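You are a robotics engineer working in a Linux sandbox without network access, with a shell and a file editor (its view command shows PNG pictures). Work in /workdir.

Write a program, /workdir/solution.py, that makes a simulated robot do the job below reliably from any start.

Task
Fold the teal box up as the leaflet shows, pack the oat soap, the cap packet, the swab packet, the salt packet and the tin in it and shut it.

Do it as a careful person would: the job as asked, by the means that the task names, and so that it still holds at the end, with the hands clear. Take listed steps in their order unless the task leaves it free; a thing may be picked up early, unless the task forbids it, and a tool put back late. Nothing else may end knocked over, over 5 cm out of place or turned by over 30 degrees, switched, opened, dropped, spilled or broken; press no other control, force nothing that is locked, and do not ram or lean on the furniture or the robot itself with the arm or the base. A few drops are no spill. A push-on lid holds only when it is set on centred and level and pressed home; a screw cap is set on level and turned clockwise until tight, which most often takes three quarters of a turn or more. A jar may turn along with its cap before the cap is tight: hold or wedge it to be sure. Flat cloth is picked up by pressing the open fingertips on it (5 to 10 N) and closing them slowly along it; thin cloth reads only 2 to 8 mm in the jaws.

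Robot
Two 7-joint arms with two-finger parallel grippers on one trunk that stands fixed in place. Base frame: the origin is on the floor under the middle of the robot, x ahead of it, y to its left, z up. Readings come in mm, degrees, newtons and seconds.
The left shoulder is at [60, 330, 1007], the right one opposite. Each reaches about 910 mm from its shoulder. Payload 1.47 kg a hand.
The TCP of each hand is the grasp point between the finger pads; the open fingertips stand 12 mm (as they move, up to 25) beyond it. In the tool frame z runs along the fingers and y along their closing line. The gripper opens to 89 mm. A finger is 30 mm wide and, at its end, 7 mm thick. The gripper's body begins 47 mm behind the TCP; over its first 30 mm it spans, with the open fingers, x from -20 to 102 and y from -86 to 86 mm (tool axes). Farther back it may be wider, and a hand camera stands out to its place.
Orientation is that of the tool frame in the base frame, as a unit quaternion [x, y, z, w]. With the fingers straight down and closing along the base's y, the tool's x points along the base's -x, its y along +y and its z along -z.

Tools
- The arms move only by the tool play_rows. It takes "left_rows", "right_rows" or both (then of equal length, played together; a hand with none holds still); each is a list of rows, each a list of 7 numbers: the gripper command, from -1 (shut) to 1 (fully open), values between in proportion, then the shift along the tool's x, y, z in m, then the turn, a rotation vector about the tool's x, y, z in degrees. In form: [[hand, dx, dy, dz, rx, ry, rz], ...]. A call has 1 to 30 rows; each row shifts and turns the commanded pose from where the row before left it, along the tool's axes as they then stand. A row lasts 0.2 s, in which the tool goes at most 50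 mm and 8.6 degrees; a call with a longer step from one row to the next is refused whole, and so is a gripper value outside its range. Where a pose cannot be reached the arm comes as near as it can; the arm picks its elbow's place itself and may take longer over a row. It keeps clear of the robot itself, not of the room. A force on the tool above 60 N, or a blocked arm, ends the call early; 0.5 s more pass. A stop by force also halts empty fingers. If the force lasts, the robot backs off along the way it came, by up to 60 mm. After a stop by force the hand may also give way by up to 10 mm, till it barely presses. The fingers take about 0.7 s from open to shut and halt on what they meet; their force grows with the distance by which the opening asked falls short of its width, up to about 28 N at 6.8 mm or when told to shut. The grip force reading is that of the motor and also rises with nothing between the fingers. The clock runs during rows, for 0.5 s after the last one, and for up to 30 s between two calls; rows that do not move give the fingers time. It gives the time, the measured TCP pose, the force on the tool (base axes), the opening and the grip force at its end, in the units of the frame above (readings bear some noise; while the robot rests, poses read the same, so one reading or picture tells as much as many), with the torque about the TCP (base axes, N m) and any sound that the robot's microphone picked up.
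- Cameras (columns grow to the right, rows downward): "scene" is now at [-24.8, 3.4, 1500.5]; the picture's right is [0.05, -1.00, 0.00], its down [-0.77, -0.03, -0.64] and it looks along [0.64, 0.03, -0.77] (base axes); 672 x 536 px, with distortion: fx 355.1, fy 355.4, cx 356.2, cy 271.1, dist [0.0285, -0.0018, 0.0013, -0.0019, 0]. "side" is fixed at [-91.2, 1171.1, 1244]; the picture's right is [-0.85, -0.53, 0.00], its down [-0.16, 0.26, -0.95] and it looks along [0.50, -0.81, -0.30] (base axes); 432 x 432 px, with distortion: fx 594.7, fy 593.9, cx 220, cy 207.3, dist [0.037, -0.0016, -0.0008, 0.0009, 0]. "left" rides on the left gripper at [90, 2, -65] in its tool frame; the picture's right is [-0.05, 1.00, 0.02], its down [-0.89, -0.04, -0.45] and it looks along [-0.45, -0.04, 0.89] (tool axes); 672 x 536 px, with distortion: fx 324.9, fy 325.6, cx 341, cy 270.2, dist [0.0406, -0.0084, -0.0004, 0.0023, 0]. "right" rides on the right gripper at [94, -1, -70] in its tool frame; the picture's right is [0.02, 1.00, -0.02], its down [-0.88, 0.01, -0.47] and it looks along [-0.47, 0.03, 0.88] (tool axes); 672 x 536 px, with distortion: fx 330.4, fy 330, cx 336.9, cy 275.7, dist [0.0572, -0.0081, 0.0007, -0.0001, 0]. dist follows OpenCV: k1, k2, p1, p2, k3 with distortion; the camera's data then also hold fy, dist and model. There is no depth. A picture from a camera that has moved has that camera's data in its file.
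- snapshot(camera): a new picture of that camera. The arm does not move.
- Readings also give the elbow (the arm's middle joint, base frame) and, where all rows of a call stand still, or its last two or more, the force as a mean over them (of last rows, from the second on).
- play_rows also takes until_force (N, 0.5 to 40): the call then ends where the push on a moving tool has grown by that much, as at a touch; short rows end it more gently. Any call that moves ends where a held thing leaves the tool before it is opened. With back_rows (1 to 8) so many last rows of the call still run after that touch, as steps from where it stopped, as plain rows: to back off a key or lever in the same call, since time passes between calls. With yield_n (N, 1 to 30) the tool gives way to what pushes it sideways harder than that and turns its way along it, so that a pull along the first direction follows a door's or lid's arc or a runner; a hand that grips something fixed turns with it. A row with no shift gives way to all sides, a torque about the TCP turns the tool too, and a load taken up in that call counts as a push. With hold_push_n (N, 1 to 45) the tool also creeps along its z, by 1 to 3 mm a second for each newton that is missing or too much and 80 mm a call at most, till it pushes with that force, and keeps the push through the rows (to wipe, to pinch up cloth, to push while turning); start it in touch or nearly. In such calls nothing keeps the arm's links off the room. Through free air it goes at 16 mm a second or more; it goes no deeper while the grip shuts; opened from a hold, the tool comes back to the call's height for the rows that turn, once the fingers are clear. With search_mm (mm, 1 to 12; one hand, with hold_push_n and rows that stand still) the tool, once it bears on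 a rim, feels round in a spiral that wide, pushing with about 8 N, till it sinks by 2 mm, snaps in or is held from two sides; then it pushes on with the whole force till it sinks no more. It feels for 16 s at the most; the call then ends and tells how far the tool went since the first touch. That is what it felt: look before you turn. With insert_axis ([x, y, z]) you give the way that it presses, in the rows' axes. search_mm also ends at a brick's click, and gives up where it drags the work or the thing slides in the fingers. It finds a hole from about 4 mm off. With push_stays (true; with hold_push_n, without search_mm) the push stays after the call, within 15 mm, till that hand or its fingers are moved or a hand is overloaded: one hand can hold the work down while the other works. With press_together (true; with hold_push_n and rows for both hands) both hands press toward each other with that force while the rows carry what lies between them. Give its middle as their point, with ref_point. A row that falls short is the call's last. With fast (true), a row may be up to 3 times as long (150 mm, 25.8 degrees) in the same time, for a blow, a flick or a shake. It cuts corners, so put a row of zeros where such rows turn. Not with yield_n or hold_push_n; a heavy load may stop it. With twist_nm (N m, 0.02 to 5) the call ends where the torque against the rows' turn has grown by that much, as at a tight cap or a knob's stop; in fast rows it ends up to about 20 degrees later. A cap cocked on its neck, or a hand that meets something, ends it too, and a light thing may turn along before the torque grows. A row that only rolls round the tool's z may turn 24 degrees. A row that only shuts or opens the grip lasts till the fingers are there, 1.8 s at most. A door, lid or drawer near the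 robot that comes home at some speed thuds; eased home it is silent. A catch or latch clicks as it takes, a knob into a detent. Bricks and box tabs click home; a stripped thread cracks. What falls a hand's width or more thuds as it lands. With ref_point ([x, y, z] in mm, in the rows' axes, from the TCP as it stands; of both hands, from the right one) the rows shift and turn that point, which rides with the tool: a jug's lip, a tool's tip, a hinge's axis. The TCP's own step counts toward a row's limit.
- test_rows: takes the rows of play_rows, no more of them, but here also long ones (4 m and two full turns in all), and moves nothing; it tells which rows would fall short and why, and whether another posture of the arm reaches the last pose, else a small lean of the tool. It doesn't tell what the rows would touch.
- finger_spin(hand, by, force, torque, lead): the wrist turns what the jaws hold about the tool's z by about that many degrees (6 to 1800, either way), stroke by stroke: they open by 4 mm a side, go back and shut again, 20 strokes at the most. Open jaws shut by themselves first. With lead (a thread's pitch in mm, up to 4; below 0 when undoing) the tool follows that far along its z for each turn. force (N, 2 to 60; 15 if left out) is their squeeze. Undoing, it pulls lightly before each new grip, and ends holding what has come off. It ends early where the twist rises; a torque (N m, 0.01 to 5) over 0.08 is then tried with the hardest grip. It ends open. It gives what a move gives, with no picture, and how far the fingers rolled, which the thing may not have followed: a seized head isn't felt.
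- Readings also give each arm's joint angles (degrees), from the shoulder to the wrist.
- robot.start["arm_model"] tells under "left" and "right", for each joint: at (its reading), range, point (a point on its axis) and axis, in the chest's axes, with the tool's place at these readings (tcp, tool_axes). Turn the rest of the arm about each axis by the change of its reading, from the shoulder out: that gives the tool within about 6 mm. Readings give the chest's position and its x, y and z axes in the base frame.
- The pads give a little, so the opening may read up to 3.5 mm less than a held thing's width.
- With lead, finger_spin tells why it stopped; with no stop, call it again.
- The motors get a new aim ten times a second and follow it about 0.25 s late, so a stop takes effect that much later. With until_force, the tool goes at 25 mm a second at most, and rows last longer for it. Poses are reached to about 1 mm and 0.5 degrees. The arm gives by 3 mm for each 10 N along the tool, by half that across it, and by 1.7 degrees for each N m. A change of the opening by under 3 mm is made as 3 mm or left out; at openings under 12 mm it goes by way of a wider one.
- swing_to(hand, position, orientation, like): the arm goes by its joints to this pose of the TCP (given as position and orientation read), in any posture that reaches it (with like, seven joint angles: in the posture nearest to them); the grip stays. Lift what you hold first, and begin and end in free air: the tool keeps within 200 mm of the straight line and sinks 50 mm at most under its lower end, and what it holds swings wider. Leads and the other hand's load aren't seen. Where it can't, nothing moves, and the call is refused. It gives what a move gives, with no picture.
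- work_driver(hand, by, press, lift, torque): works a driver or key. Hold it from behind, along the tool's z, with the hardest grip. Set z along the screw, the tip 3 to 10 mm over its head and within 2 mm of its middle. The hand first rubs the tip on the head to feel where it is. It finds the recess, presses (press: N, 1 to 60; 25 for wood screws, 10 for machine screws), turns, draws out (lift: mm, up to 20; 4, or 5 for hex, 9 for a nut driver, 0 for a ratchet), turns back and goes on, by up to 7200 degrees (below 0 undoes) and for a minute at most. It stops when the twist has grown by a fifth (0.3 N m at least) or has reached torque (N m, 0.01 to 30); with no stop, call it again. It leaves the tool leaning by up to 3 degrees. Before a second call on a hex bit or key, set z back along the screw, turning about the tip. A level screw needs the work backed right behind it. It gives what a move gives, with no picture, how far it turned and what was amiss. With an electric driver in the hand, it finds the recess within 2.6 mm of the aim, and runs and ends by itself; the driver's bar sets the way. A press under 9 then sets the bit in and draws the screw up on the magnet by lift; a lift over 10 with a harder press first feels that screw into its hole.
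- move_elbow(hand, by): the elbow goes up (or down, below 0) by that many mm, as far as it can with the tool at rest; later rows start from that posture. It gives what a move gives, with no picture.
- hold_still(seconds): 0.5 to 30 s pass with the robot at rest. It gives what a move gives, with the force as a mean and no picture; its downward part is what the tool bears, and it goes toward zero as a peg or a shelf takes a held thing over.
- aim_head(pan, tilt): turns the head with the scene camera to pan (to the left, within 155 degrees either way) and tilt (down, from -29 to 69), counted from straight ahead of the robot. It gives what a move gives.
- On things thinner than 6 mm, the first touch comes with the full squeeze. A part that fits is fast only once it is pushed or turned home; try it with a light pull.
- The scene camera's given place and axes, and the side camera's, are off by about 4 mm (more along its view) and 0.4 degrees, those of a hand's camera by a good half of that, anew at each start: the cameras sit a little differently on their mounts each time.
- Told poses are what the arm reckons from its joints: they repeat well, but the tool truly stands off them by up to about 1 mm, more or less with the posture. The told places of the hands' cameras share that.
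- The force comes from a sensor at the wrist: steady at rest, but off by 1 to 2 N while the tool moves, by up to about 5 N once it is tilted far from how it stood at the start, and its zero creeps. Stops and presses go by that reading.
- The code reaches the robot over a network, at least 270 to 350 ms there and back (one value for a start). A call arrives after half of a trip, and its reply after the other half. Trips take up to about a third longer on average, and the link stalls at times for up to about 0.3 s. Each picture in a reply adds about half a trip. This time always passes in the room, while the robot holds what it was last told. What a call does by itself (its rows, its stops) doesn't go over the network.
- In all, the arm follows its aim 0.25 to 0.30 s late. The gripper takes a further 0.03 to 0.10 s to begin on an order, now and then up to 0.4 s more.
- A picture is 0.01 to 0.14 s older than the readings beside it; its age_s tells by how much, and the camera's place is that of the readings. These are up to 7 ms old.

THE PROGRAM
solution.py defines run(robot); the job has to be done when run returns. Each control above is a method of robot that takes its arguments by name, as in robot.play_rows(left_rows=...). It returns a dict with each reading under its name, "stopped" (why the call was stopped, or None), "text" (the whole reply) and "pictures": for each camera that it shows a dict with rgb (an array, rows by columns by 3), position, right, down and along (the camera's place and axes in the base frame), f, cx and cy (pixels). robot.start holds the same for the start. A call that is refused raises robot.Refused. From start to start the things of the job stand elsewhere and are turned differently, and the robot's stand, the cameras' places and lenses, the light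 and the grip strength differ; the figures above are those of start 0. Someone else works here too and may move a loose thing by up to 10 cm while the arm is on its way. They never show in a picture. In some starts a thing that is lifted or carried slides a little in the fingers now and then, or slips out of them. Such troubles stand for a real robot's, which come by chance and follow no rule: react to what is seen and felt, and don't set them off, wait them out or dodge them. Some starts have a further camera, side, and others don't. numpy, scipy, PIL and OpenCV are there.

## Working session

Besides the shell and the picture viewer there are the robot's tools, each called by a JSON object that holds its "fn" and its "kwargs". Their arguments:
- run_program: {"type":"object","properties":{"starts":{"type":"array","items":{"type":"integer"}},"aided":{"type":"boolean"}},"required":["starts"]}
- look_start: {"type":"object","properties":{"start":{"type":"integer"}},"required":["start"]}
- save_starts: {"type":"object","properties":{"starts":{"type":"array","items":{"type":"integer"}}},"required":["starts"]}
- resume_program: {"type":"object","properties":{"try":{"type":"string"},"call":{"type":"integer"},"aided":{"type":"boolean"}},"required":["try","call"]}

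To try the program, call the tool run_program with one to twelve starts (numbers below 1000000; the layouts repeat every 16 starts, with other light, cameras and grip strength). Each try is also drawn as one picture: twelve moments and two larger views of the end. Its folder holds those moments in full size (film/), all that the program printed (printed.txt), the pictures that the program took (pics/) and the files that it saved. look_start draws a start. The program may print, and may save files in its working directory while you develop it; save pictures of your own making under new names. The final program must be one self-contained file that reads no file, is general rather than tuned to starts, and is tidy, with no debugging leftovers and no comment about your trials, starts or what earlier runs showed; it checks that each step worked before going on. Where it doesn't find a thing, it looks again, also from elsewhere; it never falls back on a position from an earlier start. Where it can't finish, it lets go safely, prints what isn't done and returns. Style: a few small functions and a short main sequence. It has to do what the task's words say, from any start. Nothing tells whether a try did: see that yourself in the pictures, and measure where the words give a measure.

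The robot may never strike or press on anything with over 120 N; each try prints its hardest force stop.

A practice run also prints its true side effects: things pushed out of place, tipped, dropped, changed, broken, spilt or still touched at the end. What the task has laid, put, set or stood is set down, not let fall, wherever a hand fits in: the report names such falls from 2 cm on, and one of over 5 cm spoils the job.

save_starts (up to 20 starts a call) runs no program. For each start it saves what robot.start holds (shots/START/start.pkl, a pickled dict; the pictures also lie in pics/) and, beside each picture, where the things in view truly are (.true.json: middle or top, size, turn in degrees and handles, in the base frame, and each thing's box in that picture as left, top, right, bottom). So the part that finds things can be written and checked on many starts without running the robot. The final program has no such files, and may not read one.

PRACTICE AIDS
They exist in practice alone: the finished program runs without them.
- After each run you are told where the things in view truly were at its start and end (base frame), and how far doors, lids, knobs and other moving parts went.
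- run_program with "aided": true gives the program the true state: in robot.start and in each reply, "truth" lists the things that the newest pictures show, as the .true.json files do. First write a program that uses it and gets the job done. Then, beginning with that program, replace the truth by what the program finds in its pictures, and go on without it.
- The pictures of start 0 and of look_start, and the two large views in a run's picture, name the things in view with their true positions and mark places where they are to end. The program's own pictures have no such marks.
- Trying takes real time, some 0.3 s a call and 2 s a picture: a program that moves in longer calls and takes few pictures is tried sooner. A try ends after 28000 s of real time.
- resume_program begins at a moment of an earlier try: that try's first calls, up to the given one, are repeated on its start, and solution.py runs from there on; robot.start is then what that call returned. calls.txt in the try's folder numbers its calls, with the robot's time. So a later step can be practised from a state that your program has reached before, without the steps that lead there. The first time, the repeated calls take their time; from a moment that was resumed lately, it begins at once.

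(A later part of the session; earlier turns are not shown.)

```bash
cd /workdir && cat src/4_table.py src/6_pack.py
```

```text
# ---------------------------------------------------------------- the table and the things

LEAFLET = vec((0, 214, 0), (0, -214, 0), (154, -214, 261), (154, 214, 261))
THING_HEIGHT = 19
SURE, FAINT = .58, .38      # how well a picture matches a thing

# A thing's usual size, the share by which that may differ and the width of its printed
# border; then its tint, and how far the light may shift that.
Kind = namedtuple('Kind', 'length width play border tint spread')
KINDS = {
    'oat soap': Kind(63, 43, .08, 4, (.24, .12), .14),
    'cap packet': Kind(50, 50, .005, 4, (.105, -.12), .11),
    'swab packet': Kind(76, 34, .08, 0, (.025, .005), .11),
    'salt packet': Kind(56, 40, .08, 4, (-.045, -.17), .115),
    'tin': Kind(45, 45, .08, 4, (.39, -.06), .175),
}


def find_table(scene, close_views, blank):
    """A frame on the table's near edge, and how far the table goes to either side."""
    lines = [view.lines() * (cv2.dilate(tealness(view), np.ones((7, 7))) < .5)[..., None]
             for view in (scene, *close_views)]
    finds = []
    for yaw in np.arange(-16, 16, .25):
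        frame = Frame((blank.origin[2] - CARD / 2) * UP, yaw)
        depths = np.arange(210, frame.local(blank.world((0, 75, 0)))[0] - 20)
        grid = frame.grid(depths, np.arange(-560, 560, 10))
        seen = [view.along(image, grid, frame.axes[:, 1]).mean(1) for view, image in zip((scene, *close_views), lines)]
        scores = seen[0] * (np.mean(seen[1:], 0).clip(0) + .03)
        finds.append((scores.max(), frame.moved((depths[scores.argmax()], 0, 0))))
    table, edges = max(finds, key=lambda find: find[0])[1], np.linalg.norm(lines[0], axis=2)
    sides = []
    for across in np.arange(-400, -860, -2), np.arange(400, 860, 2):
        lines = np.percentile(scene.sample(edges, table.grid(np.arange(20, 500, 10), across)), 25, 0)
        sides.append(across[np.argmax(lines > .3 * lines.max() + .7 * np.median(lines[:50]))])
    return table, sides


def find_leaflet(view, table):
    edges, points = cv2.GaussianBlur(view.edges(), (0, 0), 1), rim([LEAFLET], 25)[0]
    places = table.grid(np.arange(260, 520, 5), np.arange(-400, 400, 5)).reshape(-1, 1, 3)
    yaws = np.arange(-30, 31, 1.5)
    turn, place = best([view.sample(edges, places + spin(UP, yaw).apply(points)).mean(1) for yaw in yaws])
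    return Frame(places[place, 0], yaws[turn])


Thing = namedtuple('Thing', 'score name frame length width')


def footprint(thing):
    if thing.name == 'tin':
        return vec(*[(*ray(angle), 0) for angle in range(0, 360, 45)]) * thing.width / 2
    return vec((1, 1, 0), (-1, 1, 0), (-1, -1, 0), (1, -1, 0)) * (thing.length / 2, thing.width / 2, 0)


def spot_thing(view, name, centre, radius, rivals=()):
    """Where four edges of the thing's size close round its colour, near a point, and no rival fits better."""
    kind, span, finds = KINDS[name], np.arange(-radius, radius), []
    light, straight = np.log(view.rgb + 20), .4 if name == 'tin' else .85
    tinted = np.max([weight * np.exp(-(np.linalg.norm(tint - full * vec(*kind.tint), axis=2) / kind.spread) ** 4)
                     for tint in map(view.tint, (1, 1.2, 1.45))
                     for full, weight in ((1.1, 1), (.85, 1), (.55, .6))], 0)    # glare pales it
    tinted = np.float32(tinted * np.interp(view.rgb.max(2), (50, 110), (0, 1)))

    def mean(image, length, width):
        return cv2.blur(image, (int(width) | 1, int(length) | 1))

    for yaw in range(-90, 90, 3):
        grid = Frame(centre, yaw).grid(span, span)
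        pixels = view.project(grid + THING_HEIGHT * UP)
        slopes = [np.linalg.norm(slope, axis=2) for slope in np.gradient(pick(light, pixels), axis=(0, 1))]
        ends = mean(np.tanh(15 * slopes[0]), 0, straight * kind.width)
        sides = mean(np.tanh(15 * slopes[1]), straight * kind.length, 0)
        colour = mean(pick(tinted, pixels), *vec(*kind[:2]) * max(straight, .7))
        claimed = [np.linalg.norm(grid - rival.frame.origin, axis=2) < 25 for rival in rivals]
        for scale in np.arange(.9, 1.11, .034):
            long, wide = (round(scale * size / 2) for size in kind[:2])
            scores = colour * (np.roll(ends, long, 0) * np.roll(ends, -long, 0)
                               * np.roll(sides, wide, 1) * np.roll(sides, -wide, 1)) ** .25
            for rival, near in zip(rivals, claimed):
                scores[near & (scores < rival.score)] = 0
            spot = best(scores)
            finds.append(Thing(scores[spot], name, Frame(grid[spot], yaw), scale * kind.length, scale * kind.width))
    return max(finds, key=lambda thing: thing.score)


def outer_width(view, thing, heading, width):
    """A thing's width across a heading, where a printed border may have passed for its edge."""
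    top, kind = Frame(thing.frame.origin + THING_HEIGHT * UP, heading), KINDS[thing.name]
    reaches, outer = width / 2 + np.arange(-4, kind.border, .25), 0
    for side in 1, -1:
        profile = view.sample(view.rgb, top.grid(range(-12, 13), side * reaches)).mean(0)
        change = np.linalg.norm(np.gradient(np.log(profile + 20), axis=0), axis=1)
        outer += reaches[change >= .35 * change.max()].max()
    usual = min(kind[:2], key=lambda size: abs(size - width))
    return np.clip(outer if outer > width + 1.5 else width, usual * (1 - kind.play), usual * (1 + kind.play))


def find_things(view, grid, hidden):
    """Rough places of the things: printed blobs on a 3 mm grid over the table, told apart by tint."""
    pixels = view.project(grid + THING_HEIGHT / 2 * UP)
    free = pick(cv2.dilate(np.maximum(hidden, tealness(view) > .5), np.ones((3, 3))), pixels) < .1
    plan = pick(view.rgb, pixels)
    tints = cv2.GaussianBlur(pick(view.tint(), pixels), (0, 0), 2)
    plan[~free] = np.median(plan[free], 0)
    change = np.log((plan + 20) / (cv2.medianBlur(np.uint8(plan), 51) + 20.))
    odd = np.tanh(9 * np.linalg.norm(change - .8 * change.mean(2, keepdims=True), axis=2)) * free
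    printed = cv2.GaussianBlur(pick(view.edges(), pixels) * free, (0, 0), 5)
    places, costs = [], []
    for _ in range(10):
        blobs = cv2.GaussianBlur(odd, (0, 0), 5, borderType=cv2.BORDER_CONSTANT) * printed ** .7
        spot = best(blobs)
        places.append(grid[spot])
        costs.append([np.linalg.norm(tints[spot] - kind.tint) / kind.spread - 2 * np.log(blobs[spot] + .01)
                      for kind in KINDS.values()])
        odd[np.linalg.norm(grid - grid[spot], axis=2) < 42] = 0
    return dict(zip(KINDS, vec(*places)[linear_sum_assignment(np.transpose(costs))[1]]))


# ---------------------------------------------------------------- picking and placing

Site = namedtuple('Site', 'table sides leaflet station places')
Grasp = namedtuple('Grasp', 'cost pose width awry room')

# Where each thing goes in the box: x, y, and whether the jaws take it by its ends.
SLOTS = {'oat soap': (-48, -25, True), 'cap packet': (-35, 46, False), 'swab packet': (41, -28, False),
         'salt packet': (0, -27, True), 'tin': (35, 46, False)}


@cache
def hand_shape(gap):
    """Points on the edges of the hand and its camera, in the tool frame."""
    finger, knuckle = gap / 2, 52 + .38 * gap
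    flank = vec((15, finger + 7, 24), (15, finger + 12, 14), (15, finger + 15, -28), (15, knuckle, -36),
                (22, knuckle, -65), (45, 40, -85), (40, 40, -260))
    flank = np.vstack([flank, flank[::-1] * (-1, 1, 1)])
    camera = vec((30, 23, -60), (110, 23, -58), (121, 23, -80), (40, 23, -110))
    return rim([shape * (1, side, 1) for shape in (flank, camera) for side in (1, -1)], 8)[0]


def search_table(box):
    """Rough places of all the things, from the head's camera."""
    box.rig.withdraw()
    scene, (table, (right, left), leaflet, *_) = box.rig.look('scene'), box.site
    hidden = scene.cover([leaflet.world(LEAFLET), leaflet.world(LEAFLET * (1.25, 1, 0))])
    return find_things(scene, table.grid(np.arange(6, 600, 3), np.arange(right + 20, left - 20, 3)), hidden)


def look_down_at(rig, place):
    """The arm on that side, and its camera's view of the place from above."""
    arm, other = rig.arms[::1 if place[1] > 0 else -1]
    other.park()
    offset = (place - arm.shoulder)[:2]
    heading = bearing(offset) + arm.side * np.interp(np.linalg.norm(offset), (350, 550), (80, 0))
    arm.settle(Pose(place + 400 * UP, tool(heading, LENS_TILT, heading + 180), LENS))
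    arm.follow(arm.moved(gap=89))
    return arm, rig.look(arm.name)


def likely_places(box, name):
    """Where to look for a thing, and how good a likeness has to be there."""
    yield box.site.places[name], SURE
    yield search_table(box)[name], SURE
    for place in box.frame.origin, *box.site.table.grid((110, 270), np.arange(-500, 501, 200)).reshape(-1, 3):
        yield place, SURE
    yield box.site.places[name], FAINT
    yield search_table(box)[name], FAINT


def find_thing(box, name):
    """The arm that is over the thing, the thing and its neighbours."""
    for place, least in likely_places(box, name):
        for _ in range(2):
            arm, view = look_down_at(box.rig, place)
            others = [spot_thing(view, other, at, 80) for other, at in box.site.places.items()
                      if other != name and np.linalg.norm(at - place) < 200]
            thing = spot_thing(view, name, place, 170, others)
            if thing.score < least or box.site.table.local(thing.frame.origin)[0] < 0:
                break
            if np.linalg.norm(thing.frame.origin - place) < 50:
                box.site.places[name] = thing.frame.origin
                return arm, thing, [other for other in others if other.score > FAINT
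                                    and np.linalg.norm(other.frame.origin - thing.frame.origin) > 25]
            place = thing.frame.origin
    raise Trouble(f'the {name} is nowhere to be seen')


def obstacles(box, others):
    leaflet = box.site.leaflet
    faces = [leaflet.world(LEAFLET * (1, share, 1)) for share in np.linspace(.04, 1, 13)]
    faces += [leaflet.world([(0, y, 0), (154, y, 261), (193, y, 0)]) for y in (-170, 170)]
    faces += [other.frame.world(footprint(other) + z * UP) for other in others for z in (8, 19)]
    walls = rim(box_faces(box.angles), 5)[0]
    return np.vstack([rim(faces, 5)[0], box.frame.world(walls[walls[:, 2] > 5])])


def choose_grasp(arm, thing, around):
    """The best grasp: upright, wide open and as the slot asks, if room and reach allow."""
    styles = [(pitch, 22, 0, 4) for pitch in range(-35, 31, 5)] + [(0, 13, aside, 10) for aside in (-8, 0, 8)]
    grasps, around = [], KDTree(around)
    for quarter, (pitch, play, aside, height) in product(range(0, 360, 15 if thing.name == 'tin' else 90), styles):
        ends = quarter % 180 == 90 and thing.length > thing.width
        width, heading = thing.length if ends else thing.width, thing.frame.yaw + quarter
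        pose = Pose(thing.frame.origin + (height + (6, 15) @ abs(ray(pitch))) * UP, tool(heading, pitch, heading),
                    vec(aside, 0, finger_length(width) - 6), min(width + play, 89))
        tcp = pose.point - pose.turn.apply(pose.at)
        if arm.stretch(tcp, pose.turn) > 633 or not arm.can_turn_to(pose):
            continue
        swept = np.vstack([hand_shape(pose.gap) - rise * UP for rise in range(0, 280, 40)]
                          + [hand_shape(width - 8), hand_shape(width - 26)])    # no wall may come between the jaws
        room = min(30, around.query(tcp + pose.turn.apply(swept), distance_upper_bound=30)[0].min())
        awry = abs(pitch) + 20 * (ends != SLOTS[thing.name][2])
        cost = (awry + height + abs(aside) + np.interp(room, (0, 5, 15, 30), (250, 60, 2, 0)) + 6 * max(0, width - 72)
                + (pose.turn * arm.turn.inv()).magnitude() / 3.5)
        grasps.append(Grasp(cost, pose, width, awry, room))
    if not grasps:
        raise Trouble(f'the {thing.name} is out of reach')
    return min(grasps, key=lambda grasp: grasp.cost)


def pick_up(arm, thing, pose, width):
    shaft = -pose.turn.apply(UP)
    arm.follow(*[pose._replace(point=pose.point + shaft * rise / shaft[2], pace=FAST) for rise in (280, 150, 60)])
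    view = arm.rig.look(arm.name)
    again = spot_thing(view, thing.name, thing.frame.origin, 70)
    if again.score < .3 or np.linalg.norm(again.frame.origin - thing.frame.origin) > 18:
        raise Trouble(f'the {thing.name} has moved')
    width = outer_width(view, again, lean_and_heading(pose.turn)[1], width)
    arm.feel_to(pose)
    for squeeze in np.arange(4, 13, 3.05):    # by the least steps: a hard grip crushes a packet
        arm.follow(arm.moved(gap=width - squeeze), dwell=.8, heed_slips=False)
        if arm.read('grasp_force') > 1.7:
            return
    raise Trouble(f'the jaws missed the {thing.name}')


def raised(route, around):
    """A route's poses, raised in a single arch over whatever is in the way of the hand and its load."""
    load = Frame(TIP).grid(range(-40, 41, 10), (-25, 0, 25)).reshape(-1, 3)
    shape, plan = np.vstack([hand_shape(route[0][2]), load]), KDTree(around[:, :2])
    lifts = []
    for tcp, turn, _ in route:
        points = tcp + turn.apply(shape)
        pairs = KDTree(points[:, :2]).sparse_distance_matrix(plan, 14, output_type='ndarray')
        lifts.append(np.max(around[pairs['j'], 2] - points[pairs['i'], 2] + 16, initial=0))
    lifts = maximum_filter1d(lifts, 3)
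    lifts = np.minimum(np.maximum.accumulate(lifts), np.maximum.accumulate(lifts[::-1])[::-1])
    return [Pose(tcp + lift * UP, turn, 0 * UP, gap, 30) for (tcp, turn, gap), lift in zip(route, lifts)]


def carry(box, arm, goal, around):
    """Take what the hand holds over a pose by the lowest way: straight, or along a lane beside the box."""
    arm.follow(arm.moved((THING_HEIGHT + 11) * UP))
    (_, start, level), (_, end, _) = box.frame.local(vec(arm.where(goal.at), goal.point))
    goal = goal._replace(point=vec(*goal.point[:2], arm.where(goal.at)[2]), gap=arm.gap, pace=20)
    turns = arm.turn, goal.turn, box.pose(UP, tool(-90)).turn
    lanes = [[goal._replace(point=box.frame.world((x, y, level)), turn=turn) for y, turn in zip((start, end), pair)]
             for x in (90, 145, 175) for pair in product(turns, turns)]
    ways = [raised(arm.route([arm.moved(), *lane, goal]), around)
            for lane in ([], *lanes) if all(map(arm.can_turn_to, lane))]
    arm.follow(*min(ways, key=lambda way: sum(pose.point[2] - arm.tcp[2] + 10 for pose in way)))
    arm.follow(arm.moved((goal.point - arm.where(goal.at)) * (1, 1, 0)))    # small errors add up on a long way


def set_down(box, arm, grasp):
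    """Lower what the hand still holds until it stands, let go of it and rise."""
    for landings in range(4):
        height = arm.where(grasp.at)[2] - grasp.point[2]
        if arm.read('grasp_force') < 1 or landings and height < 14:
            break
        if landings:    # it has come down on a wall's edge
            inward = vec(*ray(bearing(box.frame.origin - arm.where(grasp.at))), 0)
            arm.follow(arm.moved(4 * UP), arm.moved(4 * UP + inward * height / 8))
        arm.follow(arm.moved((grasp.point[2] - 6 - arm.where(grasp.at)[2]) * UP), until_force=3)
    arm.follow(arm.moved(gap=min(89, arm.read('finger_gap') + 9)), dwell=.8)
    arm.follow(arm.moved(60 * UP))
    arm.rise(CLEAR_HEIGHT)


def outside(frame, points, x, ys):
    """How far points lie outside the strip up to x and between the ys of a frame."""
    local = frame.local(points)
    return np.hypot(np.maximum(abs(local[..., 0]) - x, 0), local[..., 1] - np.clip(local[..., 1], *ys))


def leeway(box, points):
    """How far points are from the work on the blank, on its way to the station and there."""
    station = box.site.station
    swept = [outside(frame, points, 150, (-215, 370)) for frame in between(box.frame, station)]
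    return np.min([outside(box.frame, points, 180, (-40, 70)), *swept, outside(station, points, 180, (-250, 400))], 0)


def spare_spot(box, arm, name):
    table, (right, left), *_, places = box.site
    spots = table.grid(np.arange(70, 260, 10), np.arange(right + 70, left - 70, 10)).reshape(-1, 3)
    reach = np.linalg.norm((spots - arm.shoulder)[:, :2], axis=1)
    apart = np.min([np.linalg.norm(spots - at, axis=1) for other, at in places.items() if other != name], 0)
    free = (leeway(box, spots) > 70) & (300 < reach) & (reach < 690)
    costs = np.linalg.norm(spots - places[name], axis=1) + 10 * np.maximum(0, 130 - apart) + 1e4 * ~free
    return spots[np.argmin(costs)]


def free_slot(box, thing):
    """The place and heading nearest to a thing's slot at which it fits in, along with the fingers."""
    *slot, ends = SLOTS[thing.name]
    grid = Frame(0 * UP).grid(np.arange(-120, 120), np.arange(-120, 120))
    taken = 10. * (abs(grid).max(2) > 82)
    for other in box.packed.values():
        taken += outside(other.frame, grid, other.length / 2, (-other.width / 2, other.width / 2)) == 0
    held, free = (thing.length, thing.width) if ends else (thing.width, thing.length)
    size, detour = (int(held) + 28 | 1, int(free) | 1), np.linalg.norm(grid[..., :2] - slot, axis=2)
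    crowded = 3000 * cv2.GaussianBlur(taken, (0, 0), 2.5)
    turned, *spot = best([25 * ends - detour - cv2.blur(crowded, size),
                          25 * (not ends) - detour - cv2.blur(crowded, size[::-1])])
    return grid[tuple(spot)], -90 * turned


def move_thing(box, arm, thing, around, grasp, slot=None):
    """Take a thing to a slot or, if there is none or the grasp is not fit for it, to a spare spot."""
    pose = grasp.pose
    if slot and not grasp.awry:
        goal = box.pose(slot[0], tool(slot[1]), pose.at)
    else:
        goal = pose._replace(point=spare_spot(box, arm, thing.name))
    try:
        pick_up(arm, thing, pose, grasp.width)
        carry(box, arm, goal, around)
    finally:
        box.site.places[thing.name] = vec(*arm.where(pose.at)[:2], box.site.table.origin[2])
        set_down(box, arm, pose)


def clear_away(box, name):
    for _ in range(TRIES):
        arm, thing, others = find_thing(box, name)
        if leeway(box, thing.frame.origin) > 50:
            return
        around = obstacles(box, others)
        move_thing(box, arm, thing, around, choose_grasp(arm, thing, around))
    raise Trouble(f'the {name} is still in the way')


def nudge(box, seat):
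    """Press on a thing that lies against a wall of the box, and slide it inward."""
    arm, inward = box.rear, np.clip(-seat.origin / 2, -16, 16) * (1, 1, 0)
    box.stand_by(box.front)
    box.stand_by(arm)
    hold_ridge(box)
    box.visit(arm, box.pose(np.clip(seat.origin, -62, 62) + 62 * UP, tool(0)))
    arm.follow(arm.moved(-55 * UP), until_force=2)
    arm.press(5)
    arm.follow(arm.moved(box.frame.axes @ inward, pace=3))
    box.rig.withdraw()


def pack(box, name, slack=9):
    """Move a thing until it is seen in the box, clear of where the lid's wings and flap come down."""
    box.packed.pop(name, None)
    for _ in range(TRIES):
        arm, thing, others = find_thing(box, name)
        if outside(box.frame, thing.frame.origin, 83, (-88, 86)) < 100:
            box.locate(slack=.15)
        around = obstacles(box, others)
        grasp, slot = choose_grasp(arm, thing, around), free_slot(box, thing)
        seat = Frame(box.frame.local(thing.frame.origin), box.frame.flip * (thing.frame.yaw - box.frame.yaw))
        astray = abs(vec(*seat.origin - slot[0], nearest(seat.yaw, 0, 90) * (name != 'tin'))).max()
        jutting = outside(box.frame, thing.frame.world(footprint(thing)), 76, (-77, 88)).max()
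        cramped = grasp.room < 6 and abs(seat.origin).max() < 83
        if not jutting and (astray < slack or cramped):
            box.packed[name] = thing._replace(frame=seat)
            return
        if cramped:
            nudge(box, seat)
        else:
            move_thing(box, arm, thing, around, grasp, slot)
    raise Trouble(f'the {name} is not in its place')


def check_on(box, name):
    pack(box, name, np.inf)
```

```bash
cd /workdir && cat src/2_vision.py; cat dev/shim.py; cat dev/res.py; cat tmp/pre.py
```

```text
# ---------------------------------------------------------------- cameras


class Frame(namedtuple('Frame', 'origin yaw flip', defaults=(0, 1))):
    """A level frame; with flip -1 its y axis is mirrored."""

    @property
    def axes(self):
        return spin(UP, self.yaw).as_matrix() * (1, self.flip, 1)

    def world(self, points):
        return self.origin + np.asarray(points, float) @ self.axes.T

    def local(self, points):
        return (points - self.origin) @ self.axes

    def moved(self, shift, turn=0):
        return Frame(self.world(shift), self.yaw + self.flip * turn, self.flip)

    def pose(self, point, turn, at=TIP, gap=0, pace=SLOW):
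        mirror = (1, self.flip, 1)
        return Pose(self.world(point), Rot.from_matrix(self.axes @ turn.as_matrix() * mirror), at * mirror, gap, pace)

    def grid(self, xs, ys):
        return self.world(np.stack(np.meshgrid(xs, ys, 0, indexing='ij'), -1)[:, :, 0])


class View:
    """A picture, with its camera's error (shift, turn, zoom and the tilt of its arm) and colour gains."""

    def __init__(self, picture, error, gains):
        self.picture, self.error, self.gains = picture, error, gains
        self.rgb = cv2.GaussianBlur(picture['rgb'].astype(np.float32), (0, 0), .7)

    def tint(self, burn=1):
        """The colours apart from their brightness; a burnt-out channel counts so many times."""
        red, green, blue = cv2.split(self.rgb * np.float32(self.gains * np.interp(self.rgb, (236, 248), (1, burn))) + 1)
        return np.dstack([red - blue, 2 * green - red - blue]) / (red + green + blue)[..., None]

    def lines(self):
        """The edges in the picture, as vectors of their strength and twice their direction."""
        light = np.log(self.rgb + 20)
        runs = cv2.Sobel(light, -1, 0, 1) - 1j * cv2.Sobel(light, -1, 1, 0)
        strength = np.linalg.norm(runs, axis=2) + 1e-6
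        lines = np.pad(((runs ** 2).sum(2) * np.tanh(2 * strength) / strength ** 2)[4:-4, 4:-4], 4)
        return np.dstack([lines.real, lines.imag])

    def edges(self):
        return np.linalg.norm(self.lines(), axis=2)

    def project(self, points):
        camera = self.picture
        axes = spin((*self.error[7:], 0), 1).apply([camera[axis] for axis in ('right', 'down', 'along')])
        seen = (points - camera['position']) @ (spin(self.error[3:6], 1).as_matrix() @ axes).T + self.error[:3]
        flat = seen[..., :2] / np.maximum(seen[..., 2:], 1)
        k1, k2, p1, p2, _ = camera['dist']
        square = np.minimum((flat ** 2).sum(-1, keepdims=True), 3)
        scale = 1 + self.error[6] + k1 * square + k2 * square ** 2 + 2 * np.clip(flat, -2, 2) @ vec([p2], [p1])
        return (flat * scale + square * (p2, p1)) * (camera['f'], camera['fy']) + (camera['cx'], camera['cy'])

    def sample(self, image, points):
        return pick(image, self.project(points))

    def along(self, lines, points, runs):
        """How strongly the lines at these points run in these directions."""
        run = np.angle((self.project(points + runs) - self.project(points)) @ (1, 1j))
        return (self.sample(lines, points) @ (1, 1j) / np.exp(2j * run)).real

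    def cover(self, faces):
        """The part of the picture that these faces take up."""
        mask = np.zeros(self.rgb.shape[:2], np.float32)
        for face in faces:
            cv2.fillPoly(mask, [np.int32(np.clip(self.project(face), -5000, 5000) * 16)], 1, shift=4)
        return mask


def pick(image, pixels):
    return cv2.remap(image, np.float32(np.clip(pixels, -9, 9999)), None, cv2.INTER_LINEAR,
                     borderMode=cv2.BORDER_REPLICATE)


def rim(faces, spacing):
    """Points along the faces' edges, and the edges' directions there."""
    edges = [(a, b - a) for face in faces for a, b in zip(face, np.roll(face, -1, 0))]
    marks = [(a + f * run, run / np.linalg.norm(run)) for a, run in edges
             for f in steps(0, 1, spacing / np.linalg.norm(run))[1:-1]]
    return np.swapaxes(marks, 0, 1)


def match(plan, cell, faces, yaws, border):
    """Per cell of a top view: how well the faces stand out there, and at which yaw."""
    half = int((np.linalg.norm(np.vstack(faces), axis=1).max() + border) / cell) + 1
    scores = []
    for yaw in yaws:
        inside = np.zeros((2 * half + 1,) * 2, np.uint8)
        for face in faces:
            corners = spin(UP, yaw).apply(face)[:, 1::-1] / cell + half
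            cv2.fillPoly(inside, [np.int32(corners * 16)], 1, shift=4)
        around = (cv2.distanceTransform(1 - inside, cv2.DIST_L2, 3) * cell <= border) - inside
        scores.append(cv2.filter2D(plan, -1, inside / inside.sum() - around / around.sum()))
    return np.max(scores, 0), np.asarray(yaws)[np.argmax(scores, 0)]


def best(scores):
    return np.unravel_index(np.argmax(scores), np.shape(scores))


def trace(view, image, frame, faces, reach):
    """Points of the faces' silhouette, its normals, and where the image falls off along them."""
    points, runs = rim(faces, 4)
    pixels = view.project(frame.world(points))
    normals = (view.project(frame.world(points + runs)) - pixels) @ vec((0, 1), (-1, 0))
    normals /= np.linalg.norm(normals, axis=1, keepdims=True) + 1e-9
    offsets = np.arange(-reach - 2, reach + 2.1, .25)
    cover = pick(view.cover(map(frame.world, faces)), pixels[:, None] + normals[:, None] * vec([-2.5], [2.5]))
    facing = cover[:, 0] - cover[:, 1]
    normals *= np.sign(facing)[:, None]
    profile = pick(image, pixels[:, None] + normals[:, None] * offsets[:, None])
    falls = profile[:, :-12] - profile[:, 12:] + profile[:, 4:-8] - profile[:, 8:-4]
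    found = offsets[6:-6][falls.argmax(1)]
    good = (abs(facing) > .9) & (abs(found) < reach) & np.all((pixels > 4) & (pixels < vec(*image.shape[::-1]) - 5), 1)
    good &= falls.max(1) > .3 * np.percentile(image, 99.5)
    return points[good], normals[good], (pixels + found[:, None] * normals)[good]


def misfits(views, traces, frame):
    return np.concatenate([((view.project(frame.world(points)) - found) * normals).sum(1)
                           for view, (points, normals, found) in zip(views, traces)])


def align(views, images, frame, faces, errors=(), find_height=False):
    """The frame in which the faces fit the views, and how many rim points agree.

    The camera errors that are given are adjusted along with it.
    """
    def apply(guess):
        for error, share in zip(errors, guess[4:].reshape(-1, len(CAMERA_ERROR))):
            error[:] = share * CAMERA_ERROR
        return frame.moved(guess[:3] * (1, 1, find_height), guess[3])

    def residuals(guess):
        return np.r_[np.arctan(misfits(views, traces, apply(guess))), .05 * guess[:4], 2 * guess[4:]]

    guess = np.zeros(4 + len(errors) * len(CAMERA_ERROR))
    for reach in 16, 8, 4, 2.5:
        traces = [trace(view, image, frame, faces, reach) for view, image in zip(views, images)]
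        guess = least_squares(residuals, np.r_[0, 0, 0, 0, guess[4:]], method='lm', ftol=1e-5).x
        frame = apply(guess)
    return frame, int((abs(misfits(views, traces, frame)) < 1.5).sum())

# ===== dev shim
import pickle, traceback, sys, os
np.set_printoptions(suppress=True, precision=1, linewidth=250, legacy='1.25')
LOG = open('log.txt', 'w'); DET = open('detail.txt', 'w'); T = {}; REC = []; G = {}
def note(*a):
    for f in (LOG, DET): print(f"[{G['spy'].n} t{G['spy'].t:.0f}]", *a, file=f, flush=True)
def tname(name):
    far, near = ('right', 'left') if abs(T['teal box']['yaw']) < 90 else ('left', 'right')
    return 'teal box ' + name.replace('far', far).replace('near', near).replace('wing', 'lid wing').replace('flap', 'lid flap')
def tangles(): return {n: T[tname(n)]['now'] for n in PANELS if T and tname(n) in T}
AB = {'far side': 'fS', 'near side': 'nS', 'far front ear': 'fFE', 'near front ear': 'nFE', 'far back ear': 'fBE', 'near back ear': 'nBE', 'front wall': 'FW', 'wall top': 'WT', 'inner wall': 'IW', 'back wall': 'BW', 'lid': 'LID', 'far wing': 'fW', 'near wing': 'nW', 'flap': 'FL'}
def tstr(fresh=False): return ' '.join(f"{AB[n]}={a:.0f}" + ('' if T[tname(n)]['n'] >= G['spy'].n - 3 else '?') for n, a in tangles().items() if abs(a) > 1.5 and T[tname(n)]['n'] >= G['spy'].n - 3 * (not fresh))
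def terr(fr):
    if not T: return fr.origin, round(fr.yaw, 1)
    t = T['teal box']; return fr.local(vec(*t['centre']) + vec(*1.2 * ray(t['yaw'] + 90), 0)), round(nearest(t['yaw'] - fr.yaw, 0, 180), 1), t['tilt']
class Spy:
    def __init__(s, r): s.r, s.n, s.t, s.start, s.Refused = r, 0, 0, r.start, r.Refused; s.take(r.start)
    def take(s, rep):
        s.t = rep.get('t', s.t)
        for t in rep.get('truth', []): T[t['name']] = dict(t, n=s.n)
    def __getattr__(s, k):
        def call(**kw):
            rep = getattr(s.r, k)(**kw); s.n += 1; s.take(rep)
            who = [f.name for f in traceback.extract_stack()[:-1] if f.name not in ('follow', 'run', '<module>', 'call', '<listcomp>', '<lambda>', 'w', '_run_code', '_run_module_as_main')][-2:]
            if k == 'snapshot':
                p = dict(rep['pictures'][kw['camera']]); p['rgb'] = cv2.imencode('.png', p['rgb'])[1]
                REC.append(dict(n=s.n, who=who, cam=kw['camera'], pic=p, truth=dict(T), box=G.get('box') and (tuple(G['box'].frame), dict(G['box'].angles)), site=G.get('box') and [dict(x) if isinstance(x, dict) else tuple(x) for x in G['box'].site], reply={a: b for a, b in G['rig'].reply.items() if a not in ('pictures', 'truth', 'text')}))
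                return rep
            extra = [l for l in rep['text'].split('\n') if not l.startswith(('t:', 'left_', 'right_', 'chest', 'head pan')) and 'joints allow' not in l and 'changed by as much' not in l and 'stops so far' not in l]
            if extra and k == 'play_rows' and not ('until_force' in kw and rep['stopped']): note('  !!', who, ' '.join(extra)[:260])
            b = G.get('box'); o = ''
            for h in ('left', 'right'):
                if h + '_rows' in kw or kw.get('hand') == h:
                    p = rep[h + '_position'] + Rot.from_quat(rep[h + '_orientation']).apply(TIP); F = vec(*rep[h + '_force'])
                    if b: p, F = b.frame.local(p), F @ b.frame.axes
                    o += f" {h[0].upper()} {p} F{F} g{rep[h + '_finger_gap']:.0f} q{[round(q) for q in rep[h + '_joint angles']]}"
            if o: print(s.n, f't{s.t:.0f}', '/'.join(who), ' '.join(o.split()), tstr(True), terr(b.frame) if b and T else '', file=DET, flush=True)
            return rep
        return call
def print(*a, **k):
    if 'file' in k: __import__('builtins').print(*a, **k)
    else: note('PRINT', *a, '|', tstr(), sys.exc_info()[2] and [f.name for f in traceback.extract_tb(sys.exc_info()[2]) if f.name != 'w'][1:] or ''); __import__('builtins').print(*a)
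def after(owner, name, f):
    g = owner[name] if isinstance(owner, dict) else getattr(owner, name)
    def w(*a, **k):
        r = g(*a, **k); f(r, *a); return r
    w.__name__ = name
    owner.__setitem__(name, w) if isinstance(owner, dict) else setattr(owner, name, w)
GL = globals()
after(GL, 'align', lambda r, v, i, f, *a: G.update(al=(r[1], f.local(r[0].origin)[:2], round(r[0].yaw - f.yaw, 1), 'err', *terr(r[0]))))
after(GL, 'overflow', lambda r, *a: note('locate', round(r, 2), *G['al']))
after(Box, 'measure', lambda r, b, name, v: note('measure', name, r, '|', tstr()))
after(GL, 'find_thing', lambda r, b, name: note('found', name, round(r[1].score, 2), r[1].frame.origin - T[name]['centre'] if T else '', b.frame.local(r[1].frame.origin), round(r[1].frame.yaw - b.frame.yaw)))
after(GL, 'pick_up', lambda r, arm, t, p, w: note('grip', t.name, 'est', round(w, 1), 'asked', round(arm.gap, 1), 'gap', arm.read('finger_gap'), 'N', arm.read('grasp_force'), T and ('s', round(min(T[t.name]['size'][:2], key=lambda s: abs(s - w)) - arm.gap, 1))))
after(GL, 'choose_grasp', lambda r, *a: G.update(gr=r))
after(GL, 'free_slot', lambda r, *a: G.update(sl=r))
_mt = move_thing
def move_thing(b, arm, t, ar, g, slot=None):
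    if g.awry or g.room < 12: note('grasp awry', round(g.width), g.awry, 'room', round(g.room, 1), g.pose.at, round(g.pose.gap))
    if slot: note('slot', *slot)
    _mt(b, arm, t, ar, g, slot)
after(GL, 'survey', lambda b, rig: (G.update(box=b), note('survey', b.frame, terr(b.frame), b.site.table)))
after(Rig, '__init__', lambda r, rig, robot: G.update(rig=rig))
_persist, _run = persist, run
def persist(robot, step, recover):
    if hasattr(step, 'func'): note('=====', step.func.__name__, *step.args[1:])
    return _persist(robot, step, recover)
def finish():
    G['rig'].look('scene'); note('END', tstr()); pickle.dump((REC, G['rig'].camera_errors, G['rig'].colour_gains), open('rec.pkl', 'wb'))
def run(robot):
    G['spy'] = robot = Spy(robot)
    try: _run(robot)
    except Exception: note(traceback.format_exc()[-700:], tstr())
    finish()
# res.py RUN CALL codefile : solution.py = src + shim + stub that goes on from that call
import sys,pickle,glob,subprocess,numpy as np
run,call,code=sys.argv[1],int(sys.argv[2]),open(sys.argv[3]).read()
exec(open('/workdir/dev/off.py').read()); run=sys.argv[1]
R=rec(run); E,GA=R[0]['E'],R[0]['GA']
ok=[r for r in R if r['box']]
r=([r for r in ok if r['n']>call] or ok[-1:])[0]
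b=([x for x in ok if x['n']<=call] or [r])[-1]
def lit(x):
    if isinstance(x,np.ndarray): return f'np.array({x.tolist()})'
    if isinstance(x,dict): return '{'+', '.join(f'{k!r}: {lit(v)}' for k,v in x.items())+'}'
    if isinstance(x,(tuple,list)): return '('+''.join(lit(v)+', ' for v in x)+')'
    return repr(x.item() if isinstance(x,np.generic) else x)
subprocess.run(['/workdir/build.sh','dev'])
s=r.get('site')
open('/workdir/solution.py','a').write(f'''
def run(robot):
    G['spy'] = robot = Spy(robot); robot.n = {call}; G['rig'] = rig = Rig(robot)
    for k, v in {lit(E)}.items(): rig.camera_errors[k][:len(v)] = v
    for k, v in {lit(GA)}.items(): rig.colour_gains[k][:] = v
    G['box'] = box = Box(rig, {f"Site(Frame(*{lit(s[0])}), {lit(s[1])}, Frame(*{lit(s[2])}), Frame(*{lit(s[3])}), {lit(s[4])})" if s else None}, Frame(*{lit(r['box'][0])})); box.angles.update({lit(b['box'][1])})
    def go_on(first, last=None):
        P = plan(box); N = [f.__name__ + ' ' + n for f, n in P]
        for step, name in P[N.index(first):last and N.index(last) + 1]: persist(robot, partial(step, box, name), partial(resume, box, name))
    for arm in rig.arms:
        if arm.gap < 15: arm.gap = 0
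        if np.linalg.norm(arm.force()) > 3: arm.tcp = arm.tcp - arm.give(arm.force())
    try:
'''+''.join('        '+l+'\n' for l in code.strip().split('\n'))+'''    except Exception: note(traceback.format_exc()[-700:], tstr())
    finish()
''')
def true_frame():
    t = T['teal box']; c = vec(*t['centre']) + vec(*1.2 * ray(t['yaw'] + 90), 0)
    box.frame = box.frame._replace(origin=vec(*c[:2], box.frame.origin[2]), yaw=nearest(t['yaw'], box.frame.yaw, 180))
def st(tag):
    note(tag, *[x for a in (box.front, box.rear) for x in (box.frame.local(a.where()), 'F', a.force() @ box.frame.axes, 'g', a.read('finger_gap'))], tstr(), terr(box.frame))
```

```bash
cd /workdir && ls runs/103_start5013 && cat runs/103_start5013/printed.txt && wc -l runs/103_start5013/calls.txt && head -5 runs/103_start5013/calls.txt | cut -c1-300 && grep -n -i "stop\|left the\|crack\|heard" runs/103_start5013/calls.txt | cut -c1-220 | head -40
```

```text
calls.txt
film
film.png
pics
printed.txt
solution.py
A step went wrong: the jaws missed the oat soap.
A step went wrong: stopped in row 10 (right hand): the held thing left the tool; the commanded pose is now the measured one.
A step went wrong: stopped in row 14 (left hand): the held thing left the tool; the commanded pose is now the measured one.
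The box is folded, packed and shut.
785 runs/103_start5013/calls.txt
1 1.2 s hold_still
2 4.6 s swing_to
3 6.0 s hold_still
4 9.2 s swing_to
5 10.6 s hold_still
```

```bash
cd /workdir && grep -n "grip\|found oat\|PRINT\|=====" runs/104_start5013/log.txt | cut -c1-200 | head -70; ls runs/103_start5013/pics | head -50 | tr '\n' ' '
```

```text
1:[1 t1] ===== survey
3:[24 t58] ===== clear_away oat soap
4:[28 t74] found oat soap 0.96 [  2.4  -0.2 -10.6] [ 202.4 -109.2   -0.8] 25
5:[28 t74] ===== clear_away cap packet
7:[36 t93] grip cap packet est 50.1 asked 46.1 gap 49.5 N 13.0 ('s', 3.9)
9:[47 t113] ===== clear_away swab packet
11:[55 t133] grip swab packet est 32.9 asked 28.9 gap 32.7 N 15.2 ('s', 4.1)
13:[66 t154] ===== clear_away salt packet
15:[76 t180] grip salt packet est 50.4 asked 49.2 gap 53.1 N 16.0 ('s', 4.9)
17:[87 t199] ===== clear_away tin
19:[95 t217] grip tin est 43.6 asked 41.6 gap 45.9 N 18.5 ('s', 5.4)
21:[106 t236] ===== look_over box
23:[113 t247] ===== fold_up near side
27:[148 t323] ===== draw_near near side
30:[174 t374] ===== fold_up far side
34:[211 t454] ===== fold_in near front ear
37:[221 t485] ===== fold_in far front ear
42:[239 t530] ===== fold_in near back ear
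46:[258 t574] ===== fold_in far back ear
49:[267 t598] ===== square_up far side
51:[275 t613] ===== square_up near side
53:[283 t629] ===== wedge_up inner wall
56:[318 t702] ===== crease wall top
58:[331 t732] ===== roll_over inner wall
61:[347 t780] ===== fold_up far wing
65:[387 t864] ===== fold_up near wing
69:[430 t949] ===== fold_up flap
73:[464 t1014] ===== touch_up far wing
76:[474 t1030] ===== touch_up near wing
79:[481 t1038] ===== swing_up back wall
83:[512 t1114] ===== pack oat soap
84:[518 t1128] found oat soap 0.96 [  4.4  -0.1 -10.6] [243.3  -5.3  -0.8] 12
87:[523 t1144] grip oat soap est 65.3 asked 58.2 gap 60.0 N 6.6 ('s', 6.8)
88:[534 t1167] found oat soap 0.99 [  0.2   1.  -12.6] [-49.7 -24.4  -0.8] 90
90:[537 t1167] ===== pack cap packet
93:[545 t1188] grip cap packet est 50.1 asked 46.1 gap 49.5 N 13.6 ('s', 3.9)
96:[559 t1212] ===== pack swab packet
99:[567 t1234] grip swab packet est 32.9 asked 28.9 gap 32.7 N 15.3 ('s', 4.1)
102:[581 t1256] ===== pack salt packet
105:[591 t1286] grip salt packet est 50.4 asked 48.9 gap 53.1 N 15.7 ('s', 5.1)
107:[595 t1294] PRINT A step went wrong: stopped in row 3 (left hand): the held thing left the tool; the commanded pose is now the measured one. | WT=88 fW=97 FL=50 nW=95 ['pack', 'move_thing', 'move_
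114:[625 t1345] grip salt packet est 50.4 asked 48.6 gap 53.1 N 18.1 ('s', 5.4)
117:[642 t1380] ===== pack tin
120:[652 t1408] grip tin est 43.6 asked 39.6 gap 46.5 N 27.0 ('s', 7.4)
123:[669 t1442] ===== check_on oat soap
124:[673 t1454] found oat soap 0.99 [  0.1   0.7 -12.6] [-50.9 -24.   -0.8] 90
126:[676 t1454] ===== check_on cap packet
129:[683 t1464] ===== check_on swab packet
132:[690 t1475] ===== check_on salt packet
135:[697 t1485] ===== check_on tin
138:[704 t1496] ===== look_over box
140:[711 t1511] ===== shut lid
144:[742 t1600] PRINT The box is folded, packed and shut. | fFE=90 FW=90 WT=88 IW=92 LID=94 fW=97 FL=86 nFE=90 nW=95 
000_left.json 000_left.png 000_right.json 000_right.png 000_scene.json 000_scene.png 000_side.json 000_side.png 009_scene.json 009_scene.png 011_left.json 011_left.png 014_left.json 014_left.png 019_right.json 019_right.png 022_right.json 022_right.png 030_scene.json 030_scene.png 031_scene.json 031_scene.png 036_right.json 036_right.png 041_right.json 041_right.png 044_right.json 044_right.png 061_right.json 061_right.png 066_right.json 066_right.png 069_right.json 069_right.png 085_right.json 085_right.png 092_left.json 092_left.png 095_left.json 095_left.png 110_left.json 110_left.png 115_left.json 115_left.png 121_scene.json 121_scene.png 122_left.json 122_left.png 123_right.json 123_right.png 
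```

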